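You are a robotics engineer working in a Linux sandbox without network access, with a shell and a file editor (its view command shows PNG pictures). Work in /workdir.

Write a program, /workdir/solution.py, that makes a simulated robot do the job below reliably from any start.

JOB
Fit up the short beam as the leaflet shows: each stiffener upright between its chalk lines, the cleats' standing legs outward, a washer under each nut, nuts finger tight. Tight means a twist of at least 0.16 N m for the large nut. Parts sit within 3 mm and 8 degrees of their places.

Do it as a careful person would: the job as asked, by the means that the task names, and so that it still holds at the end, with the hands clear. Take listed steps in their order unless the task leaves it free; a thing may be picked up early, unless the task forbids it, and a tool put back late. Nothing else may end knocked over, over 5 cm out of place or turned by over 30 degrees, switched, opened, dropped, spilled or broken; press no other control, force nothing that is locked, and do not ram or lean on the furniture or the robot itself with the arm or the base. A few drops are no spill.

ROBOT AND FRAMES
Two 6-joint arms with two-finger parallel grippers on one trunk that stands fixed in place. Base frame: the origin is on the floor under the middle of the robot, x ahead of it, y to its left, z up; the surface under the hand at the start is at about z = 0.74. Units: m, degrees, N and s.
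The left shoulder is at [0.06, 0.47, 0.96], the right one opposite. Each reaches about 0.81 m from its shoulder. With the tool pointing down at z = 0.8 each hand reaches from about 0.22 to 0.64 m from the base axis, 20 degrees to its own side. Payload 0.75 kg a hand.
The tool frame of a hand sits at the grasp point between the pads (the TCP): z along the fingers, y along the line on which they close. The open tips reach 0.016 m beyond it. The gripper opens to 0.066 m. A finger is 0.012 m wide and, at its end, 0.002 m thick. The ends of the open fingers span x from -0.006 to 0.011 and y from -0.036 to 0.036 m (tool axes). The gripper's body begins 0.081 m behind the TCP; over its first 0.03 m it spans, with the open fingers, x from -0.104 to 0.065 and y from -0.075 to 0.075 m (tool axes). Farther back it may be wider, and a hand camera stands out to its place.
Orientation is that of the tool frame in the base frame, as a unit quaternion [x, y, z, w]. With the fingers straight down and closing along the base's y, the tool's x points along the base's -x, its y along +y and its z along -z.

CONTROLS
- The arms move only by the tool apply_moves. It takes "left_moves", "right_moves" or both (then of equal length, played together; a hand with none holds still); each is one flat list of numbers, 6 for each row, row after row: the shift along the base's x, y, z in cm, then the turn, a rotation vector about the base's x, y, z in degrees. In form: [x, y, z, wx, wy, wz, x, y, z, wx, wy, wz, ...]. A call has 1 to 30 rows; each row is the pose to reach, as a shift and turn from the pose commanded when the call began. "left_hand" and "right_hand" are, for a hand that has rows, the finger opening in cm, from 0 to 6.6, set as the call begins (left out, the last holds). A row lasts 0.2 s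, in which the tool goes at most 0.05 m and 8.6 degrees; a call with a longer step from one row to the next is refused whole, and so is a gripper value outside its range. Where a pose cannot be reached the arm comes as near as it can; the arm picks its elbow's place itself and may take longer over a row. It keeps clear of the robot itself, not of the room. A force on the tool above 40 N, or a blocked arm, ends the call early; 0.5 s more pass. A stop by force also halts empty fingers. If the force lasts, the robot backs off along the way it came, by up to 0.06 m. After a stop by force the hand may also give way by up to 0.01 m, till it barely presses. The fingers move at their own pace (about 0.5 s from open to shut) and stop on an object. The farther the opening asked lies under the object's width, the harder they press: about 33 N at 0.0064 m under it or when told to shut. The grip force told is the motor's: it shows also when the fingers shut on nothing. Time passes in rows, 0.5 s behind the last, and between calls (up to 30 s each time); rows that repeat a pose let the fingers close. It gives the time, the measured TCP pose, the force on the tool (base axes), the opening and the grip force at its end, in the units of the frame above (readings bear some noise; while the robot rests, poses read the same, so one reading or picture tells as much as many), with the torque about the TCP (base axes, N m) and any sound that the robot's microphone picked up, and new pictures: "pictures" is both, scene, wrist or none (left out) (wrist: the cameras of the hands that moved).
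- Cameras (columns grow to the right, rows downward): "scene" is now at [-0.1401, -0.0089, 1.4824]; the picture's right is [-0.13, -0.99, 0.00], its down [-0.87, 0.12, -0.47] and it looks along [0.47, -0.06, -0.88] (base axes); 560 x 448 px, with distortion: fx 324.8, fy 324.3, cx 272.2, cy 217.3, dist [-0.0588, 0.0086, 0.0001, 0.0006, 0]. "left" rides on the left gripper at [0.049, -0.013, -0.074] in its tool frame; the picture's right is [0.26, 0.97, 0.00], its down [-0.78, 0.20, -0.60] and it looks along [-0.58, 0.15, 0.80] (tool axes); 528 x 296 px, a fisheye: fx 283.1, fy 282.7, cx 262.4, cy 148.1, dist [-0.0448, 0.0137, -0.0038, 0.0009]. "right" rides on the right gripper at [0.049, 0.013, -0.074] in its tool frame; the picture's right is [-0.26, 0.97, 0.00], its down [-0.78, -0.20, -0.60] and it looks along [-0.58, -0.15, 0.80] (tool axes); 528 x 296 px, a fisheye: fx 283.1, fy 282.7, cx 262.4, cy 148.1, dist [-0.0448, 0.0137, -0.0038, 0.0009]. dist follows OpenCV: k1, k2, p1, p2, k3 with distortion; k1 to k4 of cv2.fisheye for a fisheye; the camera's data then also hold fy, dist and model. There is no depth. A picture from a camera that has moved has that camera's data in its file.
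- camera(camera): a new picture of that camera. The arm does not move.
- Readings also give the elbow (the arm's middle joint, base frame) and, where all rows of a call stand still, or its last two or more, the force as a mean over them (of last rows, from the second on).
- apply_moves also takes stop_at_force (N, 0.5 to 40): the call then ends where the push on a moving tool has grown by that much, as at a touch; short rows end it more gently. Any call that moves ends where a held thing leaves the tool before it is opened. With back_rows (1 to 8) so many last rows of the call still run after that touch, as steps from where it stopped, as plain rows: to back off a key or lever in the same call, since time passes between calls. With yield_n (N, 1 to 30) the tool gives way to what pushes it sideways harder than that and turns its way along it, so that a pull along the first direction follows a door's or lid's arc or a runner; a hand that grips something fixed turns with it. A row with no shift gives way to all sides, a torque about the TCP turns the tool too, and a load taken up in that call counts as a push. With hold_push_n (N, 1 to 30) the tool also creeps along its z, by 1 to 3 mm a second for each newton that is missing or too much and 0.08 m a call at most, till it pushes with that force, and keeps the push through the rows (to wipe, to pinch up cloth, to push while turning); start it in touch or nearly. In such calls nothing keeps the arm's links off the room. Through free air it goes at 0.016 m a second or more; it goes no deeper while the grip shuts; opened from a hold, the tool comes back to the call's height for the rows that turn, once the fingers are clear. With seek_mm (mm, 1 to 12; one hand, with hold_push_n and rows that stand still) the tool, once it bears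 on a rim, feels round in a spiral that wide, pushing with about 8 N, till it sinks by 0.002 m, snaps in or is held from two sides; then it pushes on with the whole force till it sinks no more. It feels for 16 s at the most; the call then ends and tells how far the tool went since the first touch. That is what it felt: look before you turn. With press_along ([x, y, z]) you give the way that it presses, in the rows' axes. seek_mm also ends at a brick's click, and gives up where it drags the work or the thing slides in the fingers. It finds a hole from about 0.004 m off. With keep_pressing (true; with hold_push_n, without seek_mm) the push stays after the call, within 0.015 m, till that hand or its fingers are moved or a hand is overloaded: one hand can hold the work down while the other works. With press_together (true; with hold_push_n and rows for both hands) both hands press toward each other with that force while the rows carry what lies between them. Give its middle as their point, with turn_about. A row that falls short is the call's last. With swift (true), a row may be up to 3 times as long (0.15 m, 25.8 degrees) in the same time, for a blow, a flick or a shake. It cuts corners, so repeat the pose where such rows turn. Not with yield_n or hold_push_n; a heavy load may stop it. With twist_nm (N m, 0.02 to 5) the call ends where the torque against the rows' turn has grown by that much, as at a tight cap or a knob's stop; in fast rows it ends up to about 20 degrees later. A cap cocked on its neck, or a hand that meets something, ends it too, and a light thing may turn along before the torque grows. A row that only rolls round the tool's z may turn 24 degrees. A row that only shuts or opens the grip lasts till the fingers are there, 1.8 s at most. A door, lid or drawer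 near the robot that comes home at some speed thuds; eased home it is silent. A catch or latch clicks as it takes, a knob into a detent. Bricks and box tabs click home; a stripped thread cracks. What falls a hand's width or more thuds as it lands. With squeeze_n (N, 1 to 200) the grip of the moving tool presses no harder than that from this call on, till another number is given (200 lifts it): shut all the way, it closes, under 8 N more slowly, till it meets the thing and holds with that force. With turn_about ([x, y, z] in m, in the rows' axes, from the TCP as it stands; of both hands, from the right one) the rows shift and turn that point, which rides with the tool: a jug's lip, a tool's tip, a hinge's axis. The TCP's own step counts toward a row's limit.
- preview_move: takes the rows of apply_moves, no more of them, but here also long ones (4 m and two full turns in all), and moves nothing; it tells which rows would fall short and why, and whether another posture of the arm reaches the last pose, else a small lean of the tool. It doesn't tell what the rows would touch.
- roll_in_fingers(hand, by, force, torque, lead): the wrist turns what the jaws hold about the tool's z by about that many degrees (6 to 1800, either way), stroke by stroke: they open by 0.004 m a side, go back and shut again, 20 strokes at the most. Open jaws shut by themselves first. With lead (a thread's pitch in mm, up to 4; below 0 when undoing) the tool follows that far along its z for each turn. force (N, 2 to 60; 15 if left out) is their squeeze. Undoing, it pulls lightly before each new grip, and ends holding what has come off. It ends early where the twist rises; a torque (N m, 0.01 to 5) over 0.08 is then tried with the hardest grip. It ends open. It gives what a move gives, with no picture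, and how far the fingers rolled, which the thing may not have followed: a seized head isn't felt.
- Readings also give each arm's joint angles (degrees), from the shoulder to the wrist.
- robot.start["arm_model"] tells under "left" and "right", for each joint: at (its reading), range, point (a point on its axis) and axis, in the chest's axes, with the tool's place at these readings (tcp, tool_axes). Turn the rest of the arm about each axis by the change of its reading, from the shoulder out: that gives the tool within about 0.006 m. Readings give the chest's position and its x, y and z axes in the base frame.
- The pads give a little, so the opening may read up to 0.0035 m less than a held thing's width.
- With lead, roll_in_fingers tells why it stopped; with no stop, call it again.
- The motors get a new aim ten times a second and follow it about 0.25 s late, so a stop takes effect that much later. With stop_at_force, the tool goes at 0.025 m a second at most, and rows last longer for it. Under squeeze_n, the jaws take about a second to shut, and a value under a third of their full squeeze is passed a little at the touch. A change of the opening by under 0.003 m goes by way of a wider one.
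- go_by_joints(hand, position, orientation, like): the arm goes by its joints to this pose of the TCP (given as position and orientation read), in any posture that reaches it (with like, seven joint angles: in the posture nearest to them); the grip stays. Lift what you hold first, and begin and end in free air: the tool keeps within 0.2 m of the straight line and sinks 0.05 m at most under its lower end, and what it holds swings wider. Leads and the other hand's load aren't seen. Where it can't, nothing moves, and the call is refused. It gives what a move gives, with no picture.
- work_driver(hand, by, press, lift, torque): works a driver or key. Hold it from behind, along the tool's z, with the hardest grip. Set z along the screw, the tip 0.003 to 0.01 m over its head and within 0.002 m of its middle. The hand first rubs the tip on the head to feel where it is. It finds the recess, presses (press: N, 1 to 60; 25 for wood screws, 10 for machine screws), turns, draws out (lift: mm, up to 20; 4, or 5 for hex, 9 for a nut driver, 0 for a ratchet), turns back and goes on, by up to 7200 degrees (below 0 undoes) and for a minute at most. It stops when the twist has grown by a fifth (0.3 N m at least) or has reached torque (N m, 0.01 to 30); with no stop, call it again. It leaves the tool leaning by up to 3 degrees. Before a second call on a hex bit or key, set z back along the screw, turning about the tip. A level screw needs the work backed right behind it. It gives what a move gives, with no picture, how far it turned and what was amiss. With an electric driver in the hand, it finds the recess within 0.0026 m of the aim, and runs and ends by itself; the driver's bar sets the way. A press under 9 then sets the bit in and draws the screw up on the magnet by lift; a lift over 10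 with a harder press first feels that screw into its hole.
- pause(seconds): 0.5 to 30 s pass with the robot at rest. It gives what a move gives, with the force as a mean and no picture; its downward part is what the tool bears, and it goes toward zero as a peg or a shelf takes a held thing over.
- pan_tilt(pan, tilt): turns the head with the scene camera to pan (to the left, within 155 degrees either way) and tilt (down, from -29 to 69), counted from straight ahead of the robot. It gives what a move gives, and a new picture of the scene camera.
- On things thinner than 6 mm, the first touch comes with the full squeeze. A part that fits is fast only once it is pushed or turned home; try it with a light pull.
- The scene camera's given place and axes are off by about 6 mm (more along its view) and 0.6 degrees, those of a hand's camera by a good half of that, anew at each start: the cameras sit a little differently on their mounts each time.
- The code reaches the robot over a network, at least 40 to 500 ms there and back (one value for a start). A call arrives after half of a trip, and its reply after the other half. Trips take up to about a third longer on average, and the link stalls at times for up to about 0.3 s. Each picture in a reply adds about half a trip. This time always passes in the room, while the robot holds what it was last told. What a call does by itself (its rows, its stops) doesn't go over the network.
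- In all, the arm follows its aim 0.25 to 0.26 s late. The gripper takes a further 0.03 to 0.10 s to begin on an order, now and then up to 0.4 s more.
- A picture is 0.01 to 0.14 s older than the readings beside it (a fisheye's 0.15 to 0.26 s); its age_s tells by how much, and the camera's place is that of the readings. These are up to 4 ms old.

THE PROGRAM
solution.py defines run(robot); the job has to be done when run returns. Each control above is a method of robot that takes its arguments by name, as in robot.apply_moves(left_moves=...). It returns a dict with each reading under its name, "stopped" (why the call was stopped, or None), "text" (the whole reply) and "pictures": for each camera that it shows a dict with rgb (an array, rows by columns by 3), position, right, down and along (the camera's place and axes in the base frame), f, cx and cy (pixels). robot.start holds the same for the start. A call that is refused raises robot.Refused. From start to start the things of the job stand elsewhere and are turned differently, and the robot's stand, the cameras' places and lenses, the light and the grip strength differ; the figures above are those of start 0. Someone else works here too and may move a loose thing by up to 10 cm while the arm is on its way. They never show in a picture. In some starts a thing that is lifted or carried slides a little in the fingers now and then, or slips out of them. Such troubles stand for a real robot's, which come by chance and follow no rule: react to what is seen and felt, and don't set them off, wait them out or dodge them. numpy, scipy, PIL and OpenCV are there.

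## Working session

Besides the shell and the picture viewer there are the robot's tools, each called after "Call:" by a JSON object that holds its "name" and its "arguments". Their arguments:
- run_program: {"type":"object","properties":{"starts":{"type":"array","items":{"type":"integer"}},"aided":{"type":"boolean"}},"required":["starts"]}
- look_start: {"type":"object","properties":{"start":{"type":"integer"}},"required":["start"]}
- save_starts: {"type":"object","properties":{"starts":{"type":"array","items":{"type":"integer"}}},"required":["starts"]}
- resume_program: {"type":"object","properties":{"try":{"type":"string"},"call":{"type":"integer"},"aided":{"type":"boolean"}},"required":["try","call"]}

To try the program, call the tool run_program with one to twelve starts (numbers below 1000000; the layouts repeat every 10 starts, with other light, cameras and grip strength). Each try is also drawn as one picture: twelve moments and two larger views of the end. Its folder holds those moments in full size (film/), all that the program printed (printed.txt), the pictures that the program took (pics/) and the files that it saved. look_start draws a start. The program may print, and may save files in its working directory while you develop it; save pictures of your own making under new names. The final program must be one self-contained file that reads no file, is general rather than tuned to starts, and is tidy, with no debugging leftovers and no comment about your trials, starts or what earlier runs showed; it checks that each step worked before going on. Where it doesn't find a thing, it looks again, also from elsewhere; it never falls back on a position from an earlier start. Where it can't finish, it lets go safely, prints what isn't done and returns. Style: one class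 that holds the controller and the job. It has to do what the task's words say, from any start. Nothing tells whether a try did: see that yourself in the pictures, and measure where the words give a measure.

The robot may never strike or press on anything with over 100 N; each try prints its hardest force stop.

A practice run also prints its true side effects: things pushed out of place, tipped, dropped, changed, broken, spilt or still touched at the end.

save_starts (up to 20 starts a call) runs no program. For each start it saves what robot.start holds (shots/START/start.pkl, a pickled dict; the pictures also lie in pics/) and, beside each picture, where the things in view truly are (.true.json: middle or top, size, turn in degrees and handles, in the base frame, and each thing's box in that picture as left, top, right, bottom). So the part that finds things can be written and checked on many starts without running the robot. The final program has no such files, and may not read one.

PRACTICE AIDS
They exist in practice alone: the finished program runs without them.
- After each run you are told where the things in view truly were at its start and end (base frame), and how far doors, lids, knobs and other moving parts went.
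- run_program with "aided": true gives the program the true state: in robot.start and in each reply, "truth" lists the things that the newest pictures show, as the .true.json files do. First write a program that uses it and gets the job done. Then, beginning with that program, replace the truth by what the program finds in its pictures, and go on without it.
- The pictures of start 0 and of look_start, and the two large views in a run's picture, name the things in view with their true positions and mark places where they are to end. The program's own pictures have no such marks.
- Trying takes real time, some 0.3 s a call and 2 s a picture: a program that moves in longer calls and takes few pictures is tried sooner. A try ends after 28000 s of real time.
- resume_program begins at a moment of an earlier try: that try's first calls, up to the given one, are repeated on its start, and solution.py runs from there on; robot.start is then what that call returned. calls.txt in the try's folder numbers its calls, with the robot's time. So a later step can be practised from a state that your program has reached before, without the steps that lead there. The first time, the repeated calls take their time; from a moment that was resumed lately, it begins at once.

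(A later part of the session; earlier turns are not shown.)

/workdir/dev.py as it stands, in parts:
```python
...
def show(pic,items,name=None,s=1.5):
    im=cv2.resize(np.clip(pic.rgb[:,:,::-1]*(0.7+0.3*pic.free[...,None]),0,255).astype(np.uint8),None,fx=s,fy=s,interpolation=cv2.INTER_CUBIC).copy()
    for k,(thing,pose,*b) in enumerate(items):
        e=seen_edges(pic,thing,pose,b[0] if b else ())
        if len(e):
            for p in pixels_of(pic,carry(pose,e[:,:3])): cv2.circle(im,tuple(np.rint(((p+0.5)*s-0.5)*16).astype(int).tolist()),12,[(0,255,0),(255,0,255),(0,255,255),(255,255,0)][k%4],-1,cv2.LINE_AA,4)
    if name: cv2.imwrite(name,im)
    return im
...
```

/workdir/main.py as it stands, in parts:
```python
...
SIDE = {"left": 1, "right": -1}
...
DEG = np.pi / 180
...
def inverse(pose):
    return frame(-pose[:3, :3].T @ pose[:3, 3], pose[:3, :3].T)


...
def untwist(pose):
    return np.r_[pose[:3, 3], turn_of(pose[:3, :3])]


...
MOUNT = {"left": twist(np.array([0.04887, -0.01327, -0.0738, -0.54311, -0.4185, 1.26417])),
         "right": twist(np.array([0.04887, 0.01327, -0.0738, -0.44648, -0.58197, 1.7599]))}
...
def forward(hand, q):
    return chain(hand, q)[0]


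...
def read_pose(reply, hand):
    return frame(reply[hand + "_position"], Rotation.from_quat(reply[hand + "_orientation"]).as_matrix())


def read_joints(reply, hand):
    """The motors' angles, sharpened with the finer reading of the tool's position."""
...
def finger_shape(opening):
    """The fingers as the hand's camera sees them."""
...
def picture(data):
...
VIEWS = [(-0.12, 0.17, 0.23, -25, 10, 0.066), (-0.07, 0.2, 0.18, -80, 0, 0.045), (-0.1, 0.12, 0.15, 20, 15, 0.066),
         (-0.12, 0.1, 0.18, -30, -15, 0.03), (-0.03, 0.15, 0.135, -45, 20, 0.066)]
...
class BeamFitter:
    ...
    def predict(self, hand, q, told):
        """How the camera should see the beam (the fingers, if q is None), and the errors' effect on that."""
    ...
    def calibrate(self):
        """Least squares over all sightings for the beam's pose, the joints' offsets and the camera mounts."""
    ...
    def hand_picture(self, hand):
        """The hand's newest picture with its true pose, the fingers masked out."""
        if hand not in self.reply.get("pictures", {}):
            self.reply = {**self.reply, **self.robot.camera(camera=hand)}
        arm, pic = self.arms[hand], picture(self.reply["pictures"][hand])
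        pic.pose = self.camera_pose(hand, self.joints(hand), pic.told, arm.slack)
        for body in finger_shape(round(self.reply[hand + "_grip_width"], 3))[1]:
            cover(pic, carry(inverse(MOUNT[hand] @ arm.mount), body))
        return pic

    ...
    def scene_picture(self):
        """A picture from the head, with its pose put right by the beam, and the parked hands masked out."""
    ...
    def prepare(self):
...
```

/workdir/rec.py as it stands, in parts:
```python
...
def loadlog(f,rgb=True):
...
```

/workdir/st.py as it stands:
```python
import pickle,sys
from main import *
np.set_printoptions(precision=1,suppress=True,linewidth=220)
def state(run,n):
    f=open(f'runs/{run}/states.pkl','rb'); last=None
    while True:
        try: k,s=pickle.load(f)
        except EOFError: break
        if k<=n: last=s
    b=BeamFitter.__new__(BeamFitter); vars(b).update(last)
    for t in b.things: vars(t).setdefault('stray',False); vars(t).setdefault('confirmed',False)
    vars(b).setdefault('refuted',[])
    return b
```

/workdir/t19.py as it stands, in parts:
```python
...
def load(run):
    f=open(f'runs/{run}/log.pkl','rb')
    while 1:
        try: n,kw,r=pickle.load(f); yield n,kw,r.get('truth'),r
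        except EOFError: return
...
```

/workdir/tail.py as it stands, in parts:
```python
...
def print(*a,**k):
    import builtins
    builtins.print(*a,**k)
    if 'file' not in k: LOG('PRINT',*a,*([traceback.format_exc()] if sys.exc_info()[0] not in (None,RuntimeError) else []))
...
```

View /workdir/v/a.png

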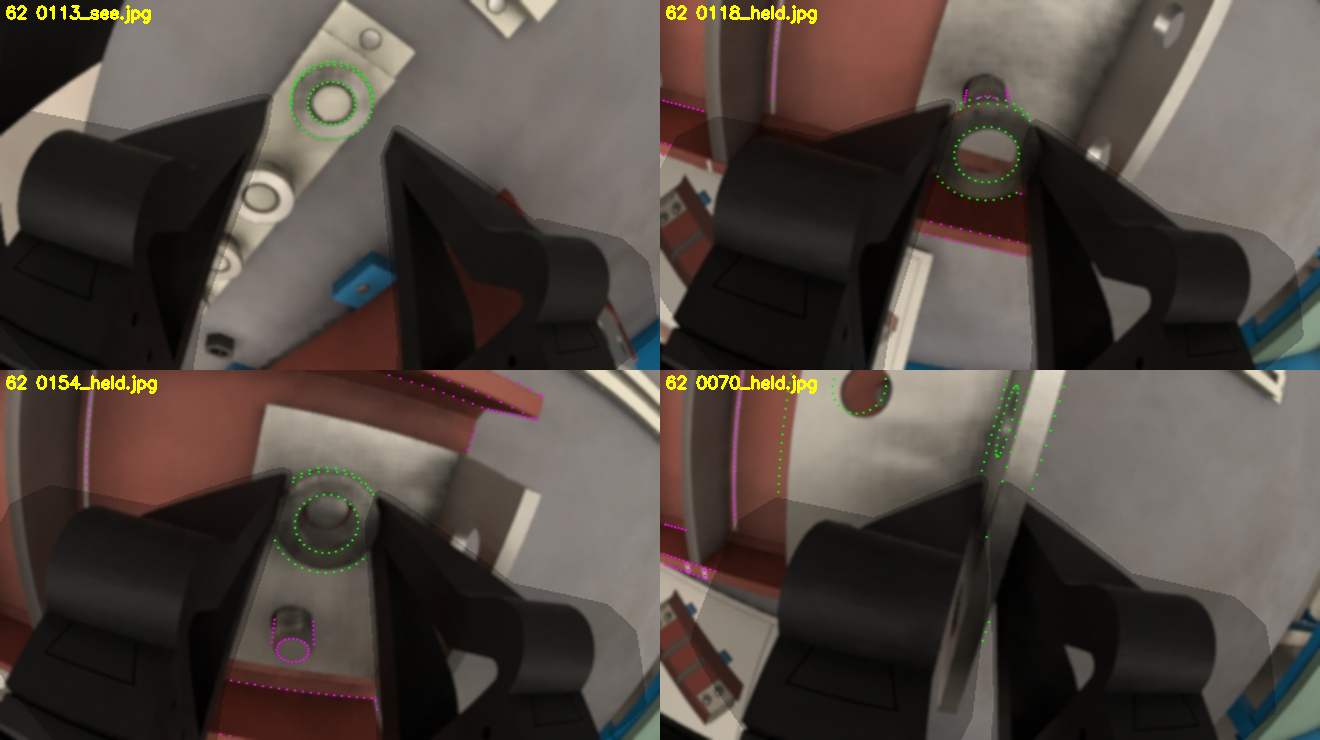

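```bash
cd /workdir && cat rec.py | head -40; ls t*.py | head -50 >/dev/null; grep -l "learn_arm\|sight_fingers" *.py; cat > t38.py <<'EOF'
# replays the calibration of a run: t38.py run [overlay hand]
import sys,pickle
from main import *
from rec import loadlog
from dev import show
np.set_printoptions(precision=1,suppress=True,linewidth=220)
class Play:
    Refused=KeyError
    def __init__(s,L): s.L=L; s.i=0; s.start=L[0][2]
    def __getattr__(s,name):
        def f(**kw):
            s.i+=1; n,k,r=s.L[s.i]; assert n==name,(n,name,s.i); return r
        return f
def fs(f): return f"s{f.share:.2f} q{f.quality:.2f} n{f.size:.0f}" if f else 'nofit'
class C(BeamFitter):
    ims=[]; loud=True
    def survey(s): s.scene_picture()
    def park(s,h):
        if not s.robot.L[s.robot.i+1][2]['pictures']: s.robot.i+=1; s.reply=s.robot.L[s.robot.i][2]
    def sight_fingers(s,h,pic):
        f=super().sight_fingers(h,pic)
        if s.loud: print(h,'fingers',fs(f),s.arms[h].mount[:3,3]*1000,untwist(s.arms[h].mount)[3:]/DEG,end=' | ')
        bare=SimpleNamespace(**{**vars(pic),'pose':np.eye(4),'free':np.ones_like(pic.free)})
        if f: s.ims.append((h,show(bare,[(finger_shape(round(s.arms[h].opening,4))[0],f.pose)],s=1.25)))
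        return f
    def sight_beam(s,h,pic):
        f=super().sight_beam(h,pic)
        if s.loud: print('beam',fs(f),s.beam[:3,3]*1000,s.arms[h].mount[:3,3]*1000,s.arms[h].offsets/DEG)
        return f
    def learn_arm(s,hand):
        seen=0
        for *_,opening in VIEWS:
            while True:
                s.robot.i+=1; s.reply=s.robot.L[s.robot.i][2]
                if hand in s.reply['pictures']: break
            s.arms[hand].opening=opening
            s.sight_fingers(hand,s.hand_picture(hand)); seen+=bool(s.sight_beam(hand,s.hand_picture(hand)))
        return seen>=3
    def park(s,h): pass
    def jump(s,h,g): s.robot.i+=1; s.reply=s.robot.L[s.robot.i][2]
if __name__=='__main__':
    run=sys.argv[1]; s=C(Play(loadlog('runs/'+run+'/log.pkl')[:30])); s.prepare()
    if len(sys.argv)>2:
        ims=[im for h,im in s.ims if h==sys.argv[2]][:4]; cv2.imwrite('v/a.png',np.vstack([np.hstack(ims[:2]),np.hstack(ims[2:4])]))
EOF
OMP_NUM_THREADS=1 python3 t38.py 030_start62 left
```

```text
import pickle,cv2,time,numpy as np
class Rec:
    def __init__(s,robot):
        s._r=robot; s.start=robot.start; s.Refused=robot.Refused; s._f=open('log.pkl','wb'); s.n=0; s._put('start',{},robot.start)
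    def _put(s,name,kw,r):
        r=dict(r); r['pictures']={k:{**{a:b for a,b in p.items() if a!='rgb'}} for k,p in r.get('pictures',{}).items()},
        r['pictures']=r['pictures'][0]
        for k,p in s._last.items() if name!='start' else s.start['pictures'].items():
            r['pictures'][k]['png']=cv2.imencode('.png',p['rgb'][:,:,::-1])[1].tobytes()
        pickle.dump((name,kw,r),s._f); s._f.flush()
    def note(s,**kw): pickle.dump(('note',kw,None),s._f); s._f.flush()
    def __getattr__(s,name):
        def f(**kw):
            r=getattr(s._r,name)(**kw); s.n+=1; s._last=r.get('pictures',{}); s._put(name,kw,r); return r
        return f
def loadlog(f,rgb=True):
    out=[]; fh=open(f,'rb')
    while True:
        try: n,kw,r=pickle.load(fh)
        except (EOFError,pickle.UnpicklingError): return out
        if r and rgb:
            for p in r['pictures'].values(): p['rgb']=cv2.imdecode(np.frombuffer(p.pop('png'),np.uint8),1)[:,:,::-1].copy()
        out.append((n,kw,r))
dev.py
main.py
main_t23.py
solution.py
tail.py
left fingers s0.98 q0.88 n153 [ 1.   0.7 -8.3] [-0.   0.2  0.1] | beam s0.92 q0.75 n259 [482.1   0.1 749.7] [ 1.   0.7 -8.3] [-0.1 -0.6 -0.1 -0.6  4.7  3.8]
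left fingers s0.97 q0.87 n151 [ 1.   0.7 -8.3] [-0.   0.2  0.1] | beam s0.93 q0.84 n383 [484.4  -1.8 749.1] [ 1.   0.8 -8.4] [ 0.6 -0.  -0.6 -0.9  4.5  5.1]
left fingers s0.99 q0.91 n153 [ 1.   0.8 -8.4] [0.1 0.2 0.1] | beam s0.92 q0.76 n276 [486.2  -2.4 747.5] [ 0.9  0.8 -8.5] [ 0.6  0.4 -0.9 -0.7  4.2  5.3]
left fingers s1.00 q0.85 n149 [ 0.9  0.8 -8.5] [0.1 0.2 0.1] | beam s0.88 q0.83 n166 [484.2  -0.2 747.6] [ 1.   0.8 -8.5] [ 0.6 -0.2 -0.1 -0.7  3.9  5.3]
left fingers s0.99 q0.88 n153 [ 1.   0.8 -8.5] [0.1 0.2 0.1] | beam s0.99 q0.80 n305 [483.2   0.6 746.3] [ 0.9  0.8 -8.6] [ 0.5 -0.4  0.6 -0.7  3.5  5.1]
right fingers s0.99 q0.91 n162 [-2.   0.8  2.4] [0.  0.2 0. ] | beam s0.96 q0.86 n298 [486.1   3.3 746.7] [-2.1  0.8  2.4] [ 0.4  0.   0.7  1.   0.4 -4.1]
right fingers s1.00 q0.93 n161 [-2.3  0.8  2.4] [0.  0.3 0. ] | beam s0.97 q0.87 n392 [486.7   3.9 746.6] [-2.3  0.8  2.4] [ 0.4  0.1  0.6  1.   0.3 -4.3]
right fingers s1.00 q0.93 n162 [-2.3  0.8  2.4] [0.  0.3 0. ] | beam s0.98 q0.80 n271 [486.4   3.2 747.4] [-2.1  0.8  2.5] [ 0.2  0.   0.6  1.   0.5 -4.5]
right fingers s0.99 q0.87 n159 [-2.2  0.8  2.5] [0.1 0.3 0. ] | beam s0.92 q0.86 n165 [486.6   3.4 747.5] [-2.2  0.8  2.5] [ 0.2  0.1  0.4  1.1  0.6 -4.5]
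right fingers s0.99 q0.87 n162 [-2.2  0.8  2.5] [0.1 0.3 0. ] | beam s1.00 q0.88 n312 [486.7   3.6 748.1] [-2.2  0.8  2.5] [ 0.2  0.1  0.3  1.1  0.7 -4.5]
```

View /workdir/v/a.png

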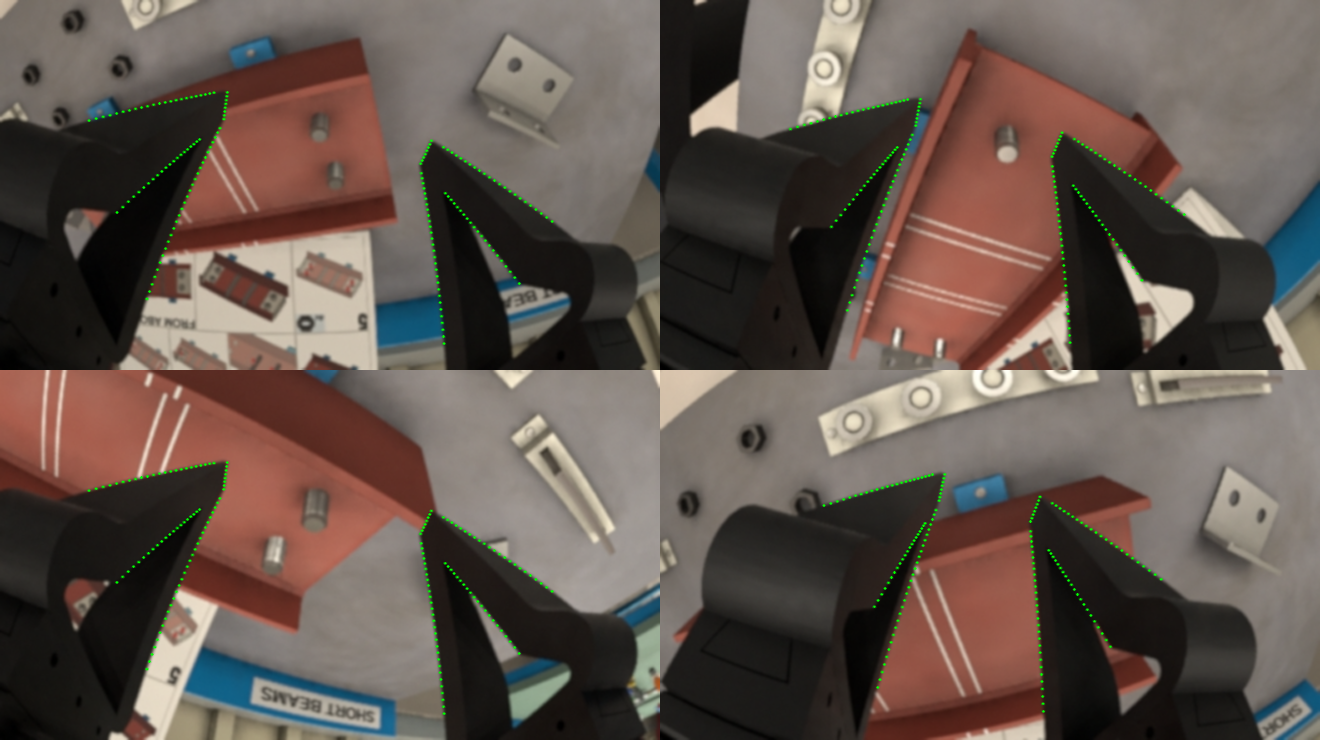

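```bash
cd /workdir && grep -n "MOUNT" -B1 -A4 src/a_base.py | head -40; cat > t39.py <<'EOF'
import sys
from main import *
from rec import loadlog
np.set_printoptions(precision=1,suppress=True,linewidth=220)
for run in sys.argv[1:]:
    L=loadlog('runs/'+run+'/log.pkl',False)[:18]
    for h in SIDE:
        r=[r for n,k,r in L if h in r['pictures']][2]; p=r['pictures'][h]; p['rgb']=np.zeros((4,4,3)); pic=picture(p)
        print(run,h,untwist(inverse(MOUNT[h])@inverse(read_pose(r,h))@pic.told)*np.repeat([1000,57],3),untwist(inverse(MOUNT[h])@inverse(forward(h,read_joints(r,h)))@pic.told)*np.repeat([1000,57],3),pic.focal,pic.centre,pic.lens*100,r[h+'_grip_width'])
EOF
python3 t39.py 030_start60 030_start61 030_start62 030_start66 030_start67; grep "held" runs/030_start61/dev.txt | cut -c1-170 | head -24
```

```text
120-TOOL_AXES = np.array([[0.0, 0, 1], [0, 1, 0], [-1, 0, 0]])
121:MOUNT = {"left": twist(np.array([0.04887, -0.01327, -0.0738, -0.54311, -0.4185, 1.26417])),
122-         "right": twist(np.array([0.04887, 0.01327, -0.0738, -0.44648, -0.58197, 1.7599]))}
123-
124-
125-def chain(hand, q):
030_start60 left [ 1.3  0.2  0.5 -0.  -0.   0. ] [1.2 0.2 0.6 0.  0.  0. ] [283.1 282.7] [262.4 148.1] [-4.5  1.4 -0.4  0.1] 0.0451
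030_start60 right [-0.4  0.2  0.6 -0.1  0.   0. ] [-0.4  0.2  0.6 -0.1  0.1  0.1] [283.1 282.7] [262.4 148.1] [-4.5  1.4 -0.4  0.1] 0.045
030_start61 left [ 0.5  1.4  0.8 -0.1  0.  -0.1] [ 0.4  1.4  0.8 -0.1  0.  -0.1] [283.1 282.7] [262.4 148.1] [-4.5  1.4 -0.4  0.1] 0.045
030_start61 right [-0.6 -1.9  0.7 -0.1  0.   0. ] [-0.7 -2.   0.7 -0.1  0.1 -0. ] [283.1 282.7] [262.4 148.1] [-4.5  1.4 -0.4  0.1] 0.0447
030_start62 left [-0.9  0.2  6.3 -0.  -0.   0.1] [-0.9  0.2  6.3 -0.1  0.   0.1] [283.1 282.7] [262.4 148.1] [-4.5  1.4 -0.4  0.1] 0.0451
030_start62 right [ 0.1  0.1  0.2 -0.1 -0.   0.1] [ 0.1  0.1  0.2 -0.1  0.   0.1] [283.1 282.7] [262.4 148.1] [-4.5  1.4 -0.4  0.1] 0.0453
030_start66 left [ 1.2  1.2  0.8 -0.   0.  -0.1] [ 1.2  1.1  0.8 -0.   0.  -0.1] [283.1 282.7] [262.4 148.1] [-4.5  1.4 -0.4  0.1] 0.0451
030_start66 right [-0.9  0.4  0.4 -0.1  0.2 -0.1] [-0.9  0.4  0.4 -0.1  0.1 -0. ] [283.1 282.7] [262.4 148.1] [-4.5  1.4 -0.4  0.1] 0.045
030_start67 left [-0.9  0.5  0.5 -0.1 -0.   0.1] [-0.9  0.6  0.5  0.  -0.   0. ] [283.1 282.7] [262.4 148.1] [-4.5  1.4 -0.4  0.1] 0.0448
030_start67 right [-0.1 -0.1 -0.1 -0.1  0.1 -0. ] [-0.  -0.2 -0.1 -0.1  0.1  0.1] [283.1 282.7] [262.4 148.1] [-4.5  1.4 -0.4  0.1] 0.0449
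23/72s  held [-0.2 -0.1 -0.9] [ 0.2  0.4 -0.1]  beam s0.98 q0.88 n296 at [ -0.7  44.9 102.3] y-18 lean0.7 true [0.492, 0.046] z0.854 y-18 t1
24/74s  held [-0.2 -0.  -0.1] [ 0.  -0.2 -0. ]  beam s0.98 q0.91 n260 at [ 0.3 44.3 88.6] y-18 lean0.3 true [0.492, 0.045] z0.84 y-18 t0
44/115s  held [-1.5 -0.3 -2.6] [ 0.4 -0.5 -0. ]  beam s0.99 q0.87 n235 at [ -1.8 -45.2 101.7] y18 lean0.2 true [0.491, -0.047] z0.852 y-162 t0
45/117s  held [-0.  0. -0.] [-0. -0.  0.]  beam s0.98 q0.84 n203 at [ -0.8 -43.8  87.7] y18 lean0.3 true [0.492, -0.045] z0.837 y-162 t1
75/169s  held [ 2.2  0.1 -1. ] [-0.4  0.7  0.1]  beam s0.97 q0.90 n42 at [ -1.3 163.9  99.5] y90 lean1.1 true [0.495, 0.163] z0.85 y90 t1
76/171s  held [ 0. -0. -0.] [-0.   0.2 -0. ]  beam s1.00 q0.95 n35 at [  0.4 162.5  74.2] y90 lean0.3 true [0.496, 0.162] z0.825 y90 t0
82/181s  held [ 0.2 -0.  -0.1] [0.  0.1 0.1]  beam s0.98 q0.96 n34 at [ -1.9 162.7  75.1] y90 lean2.2 true [0.495, 0.161] z0.825 y90 t2
107/236s  held [-1.6 -0.1 -0.1] [-0.2 -0.   0. ]  beam s0.97 q0.93 n49 at [   1.4 -161.6   98.6] y-90 lean0.4 true [0.496, -0.162] z0.849 y-90 t0
108/238s  held [0.  0.  0.2] [-0.1  0.2  0. ]  beam s0.99 q0.94 n38 at [   0.3 -162.8   73.2] y-90 lean0.4 true [0.495, -0.163] z0.823 y-90 t1
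122/266s  held [-0.3 -0.  -1.3] [ 0.  -0.5 -0. ]  beam s0.97 q0.80 n68 at [ 29.4 152.   95.3] y4 lean0.7 true [0.525, 0.151] z0.847 y-66 t1
123/268s  held [ 0.1 -0.1 -0.2] [ 0.2  0.2 -0. ]  beam s0.99 q0.89 n48 at [ 27.2 149.1  75.2] y4 lean0.4 true [0.523, 0.148] z0.827 y-66 t1
139/295s  held [ 1.5  0.1 -0.3] [-0.4 -0.   0. ]  beam s0.97 q0.84 n150 at [-28.9 149.7  93.7] y4 lean0.3 true [0.467, 0.149] z0.846 y-16 t1
140/297s  held [ 0.1 -0.1 -0.2] [ 0.2 -0.2 -0. ]  beam s0.93 q0.82 n136 at [-27.2 149.6  74.4] y4 lean0.2 true [0.468, 0.149] z0.826 y-17 t1
154/328s  held [-2.5 -0.2 -0.2] [ 0.4 -1.3 -0. ]  beam s0.88 q0.73 n93 at [  30.2 -151.9   92.6] y-17 lean1.1 true [0.524, -0.152] z0.843 y-156 t0
155/330s  held [-0.1  0.   0.3] [ 0.1 -0.3 -0. ]  beam s0.86 q0.76 n80 at [  27.6 -150.4   72.4] y-16 lean0.2 true [0.521, -0.15] z0.823 y-156 t1
168/355s  held [-0.6 -0.3 -1.2] [0.3 0.1 0. ]  beam s0.96 q0.85 n165 at [ -25.3 -150.9   94.1] y-1 lean0.4 true [0.468, -0.151] z0.845 y-161 t1
169/356s  held [-0.   0.1 -0.2] [-0.3 -0.5 -0. ]  beam s0.89 q0.78 n152 at [ -29.5 -150.1   71.2] y-1 lean0.4 true [0.464, -0.15] z0.822 y-161 t1
185/386s  held [-1.5  0.  -1.1] [ 0.3  1.  -0. ]  beam s0.76 q0.60 n33 at [-226.8    0.6   15.6] y-1 lean1.2 true [0.266, -0.001] z0.765 y59 t0
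197/418s  held [-0.4  0.1  2. ] [-0.5  1.9 -0. ]  beam s0.98 q0.82 n158 at [-28.7 152.1  92.6] y21 lean2.0 true [0.466, 0.151] z0.844 y-98 t1
198/420s  held [-0.  -0.1 -0. ] [-0.2  0.4 -0. ]  beam s0.97 q0.81 n159 at [-27.  149.1  73.9] y21 lean0.7 true [0.468, 0.148] z0.825 y-98 t1
276/579s  held [-0.4 -0.2  0.4] [ 0.   0.8 -0.1]  beam s0.99 q0.85 n167 at [ 28.3 151.1  91.4] y-18 lean0.9 true [0.523, 0.15] z0.843 y-138 t1
277/580s  held [-0.1 -0.1  0.2] [-0.3  0.5 -0.1]  beam s0.98 q0.82 n129 at [ 28.4 150.8  74.4] y-18 lean0.6 true [0.523, 0.149] z0.827 y-138 t0
346/732s  held [-2.3  0.1 -0.2] [ 0.1 -0.8  0.1]  beam s0.90 q0.71 n205 at [  25.9 -147.5   93.8] y41 lean0.4 true [0.522, -0.149] z0.845 y40 t0
347/733s  held [-0.1 -0.2  0. ] [ 0.4 -0.2  0. ]  beam s0.76 q0.62 n150 at [  28.6 -150.1   75.7] y41 lean0.5 true [0.524, -0.151] z0.827 y40 t1
```

```bash
cd /workdir && cat > t39.py <<'EOF'
import sys
from main import *
from rec import loadlog
np.set_printoptions(precision=1,suppress=True,linewidth=220)
for run in sys.argv[1:]:
    L=loadlog('runs/'+run+'/log.pkl',False)
    for h in SIDE:
        D=[]
        for n,k,r in L:
            if h in r['pictures']:
                p=r['pictures'][h]; p['rgb']=np.zeros((4,4,3)); pic=picture(p)
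                D.append(untwist(inverse(MOUNT[h])@inverse(read_pose(r,h))@pic.told)*np.repeat([1000,57],3))
        D=np.array(D); print(run,h,len(D),'first',D[0],'mean',D.mean(0),'sd',D.std(0))
EOF
python3 t39.py 030_start6{0,1,2,3,4,6,7} ; python3 - <<'EOF'
import pickle,glob
from main import *
np.set_printoptions(precision=1,suppress=True,linewidth=220)
for f in sorted(glob.glob('shots/*/start.pkl'))[:24]:
    r=pickle.load(open(f,'rb'))
    print(f.split('/')[1],*[untwist(inverse(MOUNT[h])@inverse(read_pose(r,h))@picture(r['pictures'][h]).told)*np.repeat([1000,57],3) for h in SIDE])
EOF
```

```text
030_start60 left 54 first [0.4 1.2 0.6 0.  0.  0. ] mean [ 0.2  0.5  0.5 -0.   0.  -0. ] sd [0.8 0.5 0.5 0.  0.  0. ]
030_start60 right 60 first [-0.1  0.5  0.3 -0.1  0.  -0. ] mean [-0.4  0.3  0.2 -0.1  0.1 -0. ] sd [0.2 0.3 0.2 0.  0.  0. ]
030_start61 left 53 first [-1.   0.5  0.3 -0.   0.   0.1] mean [-0.3  0.1  0.2 -0.   0.   0. ] sd [0.6 0.8 0.7 0.  0.  0. ]
030_start61 right 61 first [-0.6 -1.4  0.7 -0.1  0.1 -0. ] mean [-0.4 -1.7  0.4 -0.1  0.1 -0. ] sd [0.4 0.3 0.3 0.  0.  0. ]
030_start62 left 23 first [-0.1 -0.7  5.6 -0.2  0.1  0.1] mean [-0.2 -0.2  5.9 -0.1  0.   0.1] sd [0.5 0.6 0.4 0.1 0.  0. ]
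030_start62 right 17 first [-0.5 -0.2 -0.1 -0.1  0.1  0.1] mean [-0.4  0.1  0.1 -0.1  0.1  0. ] sd [0.3 0.3 0.2 0.1 0.  0. ]
030_start63 left 50 first [ 0.8 -0.6 -0.4 -0.1 -0.1  0. ] mean [ 0.7  0.1 -0.  -0.  -0.   0. ] sd [0.8 0.6 0.4 0.1 0.1 0. ]
030_start63 right 60 first [-0.3  0.2 -0.1 -0.   0.  -0. ] mean [-0.2  0.3  0.2 -0.1  0.   0. ] sd [0.2 0.3 0.2 0.1 0.1 0. ]
030_start64 left 74 first [-1.3  0.2  0.3  0.   0.1  0.2] mean [-0.5 -0.1  0.  -0.1  0.   0.1] sd [0.8 0.7 0.7 0.1 0.1 0.1]
030_start64 right 70 first [-1.   0.4  0.3 -0.   0.   0.1] mean [-0.6  0.3  0.2 -0.1  0.   0.1] sd [0.5 0.3 0.3 0.1 0.1 0.1]
030_start66 left 83 first [-0.8  1.1  1.   0.1  0.1 -0.1] mean [ 0.2  0.1  0.9 -0.   0.1 -0. ] sd [0.9 0.5 0.5 0.1 0.1 0.1]
030_start66 right 77 first [-0.7  0.4  0.7 -0.   0.1 -0.1] mean [-0.6  0.4  0.4 -0.   0.1 -0.1] sd [0.2 0.3 0.3 0.1 0.1 0. ]
030_start67 left 87 first [-0.3 -0.6 -0.5  0.1  0.   0.1] mean [-0.1  0.4 -0.2 -0.  -0.   0. ] sd [0.6 0.8 0.8 0.  0.1 0. ]
030_start67 right 87 first [-0.8  0.1  0.2  0.  -0.  -0.1] mean [-0.4  0.1 -0.  -0.1  0.   0. ] sd [0.3 0.2 0.3 0.1 0.1 0. ]
0 [ 1.1 -0.8 -0.8  0.1 -0.   0.1] [-0.4 -0.2  0.3  0.  -0.1 -0.1]
1 [ 0.2  1.4  1.2 -0.1 -0.2  0. ] [ 0.1  0.6  0.6 -0.3 -0.  -0. ]
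10 [-0.9  0.7  0.3  0.1 -0.  -0. ] [-0.6  0.6  0.6 -0.1 -0.1 -0.1]
11 [ 1.5  0.7  0.8 -0.2  0.1  0. ] [ 0.3  0.2  0.1 -0.3  0.2  0. ]
12 [ 1.1 -0.9 -0.3 -0.1  0.   0. ] [-0.2 -0.2  0.1 -0.1  0.1 -0. ]
13 [-1.2  0.1  0.2 -0.1  0.   0.1] [-1.   0.5  0.3 -0.1  0.   0. ]
14 [1.8 0.1 0.1 0.1 0.  0.1] [ 0.2 -0.1  0.2 -0.2  0.1  0. ]
15 [ 2.   0.7  0.9  0.   0.1 -0. ] [ 0.1  0.3  0.2 -0.   0.1 -0. ]
16 [-0.8 -0.4 -0.4 -0.1  0.1  0.2] [-1.   0.1  0.1  0.   0.1  0.1]
17 [1.  1.  0.8 0.1 0.1 0.1] [ 0.3  0.3  0.2 -0.  -0.   0.1]
18 [1.4 0.7 0.3 0.1 0.1 0.1] [ 0.4  0.3  0.3 -0.1  0.1 -0. ]
19 [ 1.1 -0.6 -0.1 -0.  -0.  -0. ] [-0.3 -0.   0.  -0.  -0.  -0. ]
2 [ 0.  -0.5 -0.2 -0.1  0.1  0.1] [-0.5  0.3 -0.  -0.1  0.1  0. ]
3 [ 0.1  1.5  1.2 -0.1 -0.   0.2] [-0.2  0.8  0.4 -0.3  0.1  0. ]
4 [-0.7  1.1  1.  -0.1  0.1 -0. ] [-0.2  0.4  0.8 -0.   0.  -0.1]
5 [-0.  -0.7 -0.5 -0.1  0.   0.1] [-0.3 -0.  -0.2 -0.1 -0.1  0.1]
6 [ 1.5 -0.2  0.3 -0.   0.   0.1] [-0.1  0.1  0.4  0.  -0.  -0. ]
7 [0.8 1.7 1.3 0.  0.1 0.1] [-0.3  0.7  0.3 -0.1  0.1 -0. ]
8 [-0.7  0.3  0.4 -0.1  0.1 -0.1] [-0.5  0.3  0.3 -0.1  0.1  0. ]
9 [ 0.3  1.5  1.1  0.1 -0.  -0. ] [-0.2  0.7  0.4 -0.1  0.  -0. ]
```

```bash
cd /workdir && grep -n "told" src/*.py | cut -c1-170; grep -n "def read_joints" -A12 src/a_base.py; cat > t40.py <<'EOF'
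import sys
from st import *
for run in sys.argv[1:]:
    out=[]
    for variant in (0,1):
        s=state(run,10**6)
        if variant: s.sightings=[(h,q,None if q is None else forward(h,q)@MOUNT[h],seen,info) for h,q,t,seen,info in s.sightings]
        for _ in range(3): s.calibrate()
        for hand in SIDE:
            c=[];m=[]
            for h,q,t,seen,info in s.sightings:
                if h==hand and q is not None:
                    miss=untwist(inverse(s.predict(h,q,t)[0])@seen); c.append(miss@info@miss)
            out.append(f"{hand[0]}{variant} n{len(c)} mean{np.mean(c):.1f} med{np.median(c):.1f}")
        out.append(f"z{s.beam[2,3]*1000:.1f} |")
    print(run,*out)
EOF
OMP_NUM_THREADS=1 python3 t40.py 030_start6{0,1,2,3,4,6,7,9} 030_start76 030_start77
```

```text
src/c_vision.py:8:    return SimpleNamespace(told=frame(data["position"], u @ v), pose=frame(data["position"], u @ v),
src/d_control.py:43:    def camera_pose(self, hand, q, told, slack=0.0):
src/d_control.py:45:        return forward(hand, q + arm.offsets + slack) @ inverse(forward(hand, q)) @ told @ arm.mount
src/d_control.py:47:    def predict(self, hand, q, told):
src/d_control.py:54:            view = inverse(self.camera_pose(hand, q, told)) @ self.beam
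src/d_control.py:66:            for hand, q, told, seen, info in self.sightings:
src/d_control.py:67:                view, effect = self.predict(hand, q, told)
src/d_control.py:80:    def record(self, hand, q, told, seen, info, play):
src/d_control.py:84:        self.sightings.append((hand, q, told, seen, info))
src/d_control.py:100:        view, effect = self.predict(hand, q, pic.told)
src/d_control.py:109:            self.record(hand, q, pic.told, seen, fit.info, play)
src/d_control.py:110:            view = self.predict(hand, q, pic.told)[0]
src/d_control.py:113:        pic.pose = self.camera_pose(hand, q, pic.told, arm.slack)
src/d_control.py:121:        pic.pose = self.camera_pose(hand, self.joints(hand), pic.told, arm.slack)
177:def read_joints(reply, hand):
178-    """The motors' angles, sharpened with the finer reading of the tool's position."""
179-    angles, side = np.radians(reply[hand + "_joint angles"]), SIDE[hand]
180-    q = np.array([-side * angles[0], angles[1], angles[3] - np.pi / 2, -side * angles[4], angles[5],
181-                  -side * angles[6]])
182-    trust = np.r_[[1 / 0.00007] * 3, [1 / 0.0012] * 3]
183-    rows = jacobian(hand, q) * trust[:, None]
184-    miss = gap(forward(hand, q), read_pose(reply, hand)) * trust
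185-    return q + np.linalg.solve(rows.T @ rows + np.eye(6) / 0.001 ** 2, rows.T @ miss)
186-
187-
188-def weights(hand, q, load):
189-    """The torques on the joints from the arm's own weight and from its load."""
030_start60 l0 n47 mean1.3 med0.8 r0 n40 mean1.0 med0.7 z750.2 | l1 n47 mean1.7 med1.1 r1 n40 mean1.6 med1.1 z749.9 |
030_start61 l0 n43 mean1.3 med0.8 r0 n41 mean2.9 med2.4 z751.2 | l1 n43 mean1.7 med1.1 r1 n41 mean1.7 med1.5 z751.7 |
030_start62 l0 n10 mean7.0 med5.7 r0 n11 mean1.1 med1.1 z748.0 | l1 n10 mean4.1 med4.1 r1 n11 mean2.2 med2.2 z749.1 |
030_start63 l0 n43 mean1.2 med0.9 r0 n39 mean1.5 med1.4 z749.2 | l1 n43 mean1.5 med1.1 r1 n39 mean1.9 med1.7 z748.8 |
030_start64 l0 n60 mean1.0 med0.8 r0 n47 mean1.0 med0.7 z750.4 | l1 n60 mean1.3 med0.9 r1 n47 mean1.3 med1.0 z750.1 |
030_start66 l0 n74 mean1.1 med0.8 r0 n53 mean1.0 med0.5 z752.3 | l1 n74 mean1.4 med1.0 r1 n53 mean1.4 med1.0 z751.8 |
030_start67 l0 n48 mean2.3 med1.8 r0 n70 mean1.5 med0.8 z750.2 | l1 n48 mean2.5 med1.7 r1 n70 mean1.8 med1.3 z750.1 |
030_start69 l0 n47 mean1.4 med0.9 r0 n45 mean2.6 med1.7 z749.1 | l1 n47 mean1.7 med1.1 r1 n45 mean1.3 med0.8 z749.6 |
030_start76 l0 n77 mean1.0 med0.6 r0 n52 mean0.8 med0.7 z752.4 | l1 n77 mean1.2 med0.8 r1 n52 mean1.3 med1.0 z752.4 |
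030_start77 l0 n54 mean2.1 med1.4 r0 n76 mean2.2 med1.2 z751.2 | l1 n54 mean2.2 med1.7 r1 n76 mean2.2 med1.2 z750.8 |
```

```bash
cd /workdir && cat > t39.py <<'EOF'
import sys
from main import *
from rec import loadlog
np.set_printoptions(precision=2,suppress=True,linewidth=220)
for run in sys.argv[1:]:
    L=loadlog('runs/'+run+'/log.pkl',False)
    for h in SIDE:
        D=[];A=[]
        for n,k,r in L:
            if h in r['pictures']:
                p=r['pictures'][h]; p['rgb']=np.zeros((4,4,3)); pic=picture(p); c=forward(h,read_joints(r,h))@MOUNT[h]
                D.append((pic.told-c)[:3,3]*1000); A.append(np.c_[np.eye(3),c[:3,:3]])
        D=np.array(D); x,*_=np.linalg.lstsq(np.vstack(A),D.ravel(),rcond=None)
        print(run,h,len(D),'world sd',D.std(0),'fit world',x[:3],'cam',x[3:],'res',(np.array(A)@x-D).std(0))
EOF
python3 t39.py 030_start6{0,1,2,3,4,6,7,9}; sed -n 116,176p src/a_base.py
```

```text
030_start60 left 54 world sd [0.41 0.28 0.15] fit world [ 1.05  0.29 -0.02] cam [0.33 0.28 0.23] res [0.13 0.15 0.14]
030_start60 right 60 world sd [0.31 0.39 0.15] fit world [0.37 0.04 0.03] cam [-0.31  0.24  0.25] res [0.16 0.13 0.15]
030_start61 left 53 world sd [0.39 0.23 0.15] fit world [ 0.56 -1.2  -0.11] cam [0.26 0.34 0.18] res [0.14 0.15 0.14]
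030_start61 right 61 world sd [0.93 0.38 0.23] fit world [ 0.18 -0.47 -0.28] cam [-0.28 -1.52  0.23] res [0.15 0.13 0.14]
030_start62 left 23 world sd [1.55 2.45 0.86] fit world [-1.1  -0.53 -0.  ] cam [0.32 0.21 6.34] res [0.13 0.11 0.16]
030_start62 right 17 world sd [0.35 0.28 0.12] fit world [-0.46 -0.11 -0.15] cam [-0.33  0.4   0.2 ] res [0.12 0.07 0.12]
030_start63 left 50 world sd [0.4  0.24 0.14] fit world [-1.13  0.02 -0.03] cam [0.3  0.32 0.17] res [0.15 0.14 0.14]
030_start63 right 60 world sd [0.32 0.36 0.14] fit world [-0.36  0.04 -0.08] cam [-0.3   0.33  0.15] res [0.13 0.13 0.14]
030_start64 left 74 world sd [0.28 0.27 0.16] fit world [ 0.27 -1.59 -0.18] cam [0.31 0.34 0.11] res [0.12 0.13 0.15]
030_start64 right 70 world sd [0.29 0.32 0.15] fit world [ 0.08 -0.61 -0.19] cam [-0.28  0.37  0.08] res [0.14 0.16 0.15]
030_start66 left 83 world sd [0.27 0.36 0.17] fit world [ 1.22 -0.67 -0.23] cam [0.27 0.36 0.12] res [0.13 0.12 0.16]
030_start66 right 77 world sd [0.24 0.33 0.14] fit world [ 0.41 -0.28 -0.13] cam [-0.3   0.37  0.14] res [0.15 0.14 0.12]
030_start67 left 87 world sd [0.24 0.42 0.17] fit world [-0.89 -1.09 -0.05] cam [0.34 0.27 0.23] res [0.12 0.14 0.14]
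030_start67 right 87 world sd [0.26 0.31 0.15] fit world [-0.33 -0.34 -0.26] cam [-0.31  0.43  0.06] res [0.13 0.14 0.14]
030_start69 left 60 world sd [0.44 0.26 0.17] fit world [ 1.64 -0.32 -0.24] cam [0.36 0.36 0.11] res [0.13 0.16 0.16]
030_start69 right 68 world sd [1.04 0.72 0.29] fit world [ 0.59 -0.17 -0.09] cam [-0.29 -1.81  0.2 ] res [0.15 0.13 0.14]
# ---------------------------------------------------------------- the arms

SHOULDER = {hand: np.array([0.06, 0.47 * side, 0.96]) for hand, side in SIDE.items()}
UPPER_ARM, FOREARM, WRIST_TO_TCP, REACH = np.array([0.05955, 0.0, 0.3]), 0.3, 0.1997, 0.602
TOOL_AXES = np.array([[0.0, 0, 1], [0, 1, 0], [-1, 0, 0]])
MOUNT = {"left": twist(np.array([0.04887, -0.01327, -0.0738, -0.54311, -0.4185, 1.26417])),
         "right": twist(np.array([0.04887, 0.01327, -0.0738, -0.44648, -0.58197, 1.7599]))}


def chain(hand, q):
    """The tool's pose at these joint angles, with a point on each joint's axis and the axes."""
    waist = rot_z(q[0])
    upper = waist @ rot_y(q[1])
    fore = upper @ rot_y(q[2])
    pitch = fore @ rot_x(q[3]) @ rot_y(q[4])
    spin = pitch @ rot_x(q[5])
    shoulder = SHOULDER[hand]
    elbow = shoulder + upper @ UPPER_ARM
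    wrist = elbow + fore[:, 0] * FOREARM
    tool = frame(wrist + spin[:, 0] * WRIST_TO_TCP, spin @ TOOL_AXES)
    points = np.array([shoulder, shoulder, elbow, wrist, wrist, wrist])
    axes = np.array([UP, waist[:, 1], waist[:, 1], fore[:, 0], pitch[:, 1], spin[:, 0]])
    return tool, points, axes


def forward(hand, q):
    return chain(hand, q)[0]


def jacobian(hand, q, about=None):
    tool, points, axes = chain(hand, q)
    return np.r_[np.cross(axes, (tool[:3, 3] if about is None else about) - points).T, axes.T]


def stretch(hand, tool):
    """Distance from the shoulder to the wrist."""
    return np.linalg.norm(tool[:3, 3] - tool[:3, 2] * WRIST_TO_TCP - SHOULDER[hand])


def bearing_of(hand, point):
    return np.arctan2(*(point - SHOULDER[hand])[1::-1])


def solve_joints(hand, tool):
    """Joint angles for a tool pose, elbow up; beyond reach, those of the stretched arm."""
    wrist = tool[:3, 3] - tool[:3, 2] * WRIST_TO_TCP - SHOULDER[hand]
    upper = np.linalg.norm(UPPER_ARM)
    span = min(np.linalg.norm(wrist), upper + FOREARM - 0.002)
    waist, rise = np.arctan2(wrist[1], wrist[0]), np.arctan2(wrist[2], np.hypot(*wrist[:2]))
    at_shoulder = np.arccos(np.clip((upper ** 2 + span ** 2 - FOREARM ** 2) / (2 * upper * span), -1, 1))
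    at_wrist = np.arccos(np.clip((FOREARM ** 2 + span ** 2 - upper ** 2) / (2 * FOREARM * span), -1, 1))
    shoulder = np.arctan2(UPPER_ARM[2], UPPER_ARM[0]) - rise - at_shoulder
    rest = (rot_z(waist) @ rot_y(at_wrist - rise)).T @ tool[:3, :3] @ TOOL_AXES.T
    return np.array([waist, shoulder, at_wrist - rise - shoulder, np.arctan2(rest[1, 0], -rest[2, 0]),
                     np.arccos(np.clip(rest[0, 0], -1, 1)), np.arctan2(rest[0, 1], rest[0, 2])])


def read_pose(reply, hand):
    return frame(reply[hand + "_position"], Rotation.from_quat(reply[hand + "_orientation"]).as_matrix())
```

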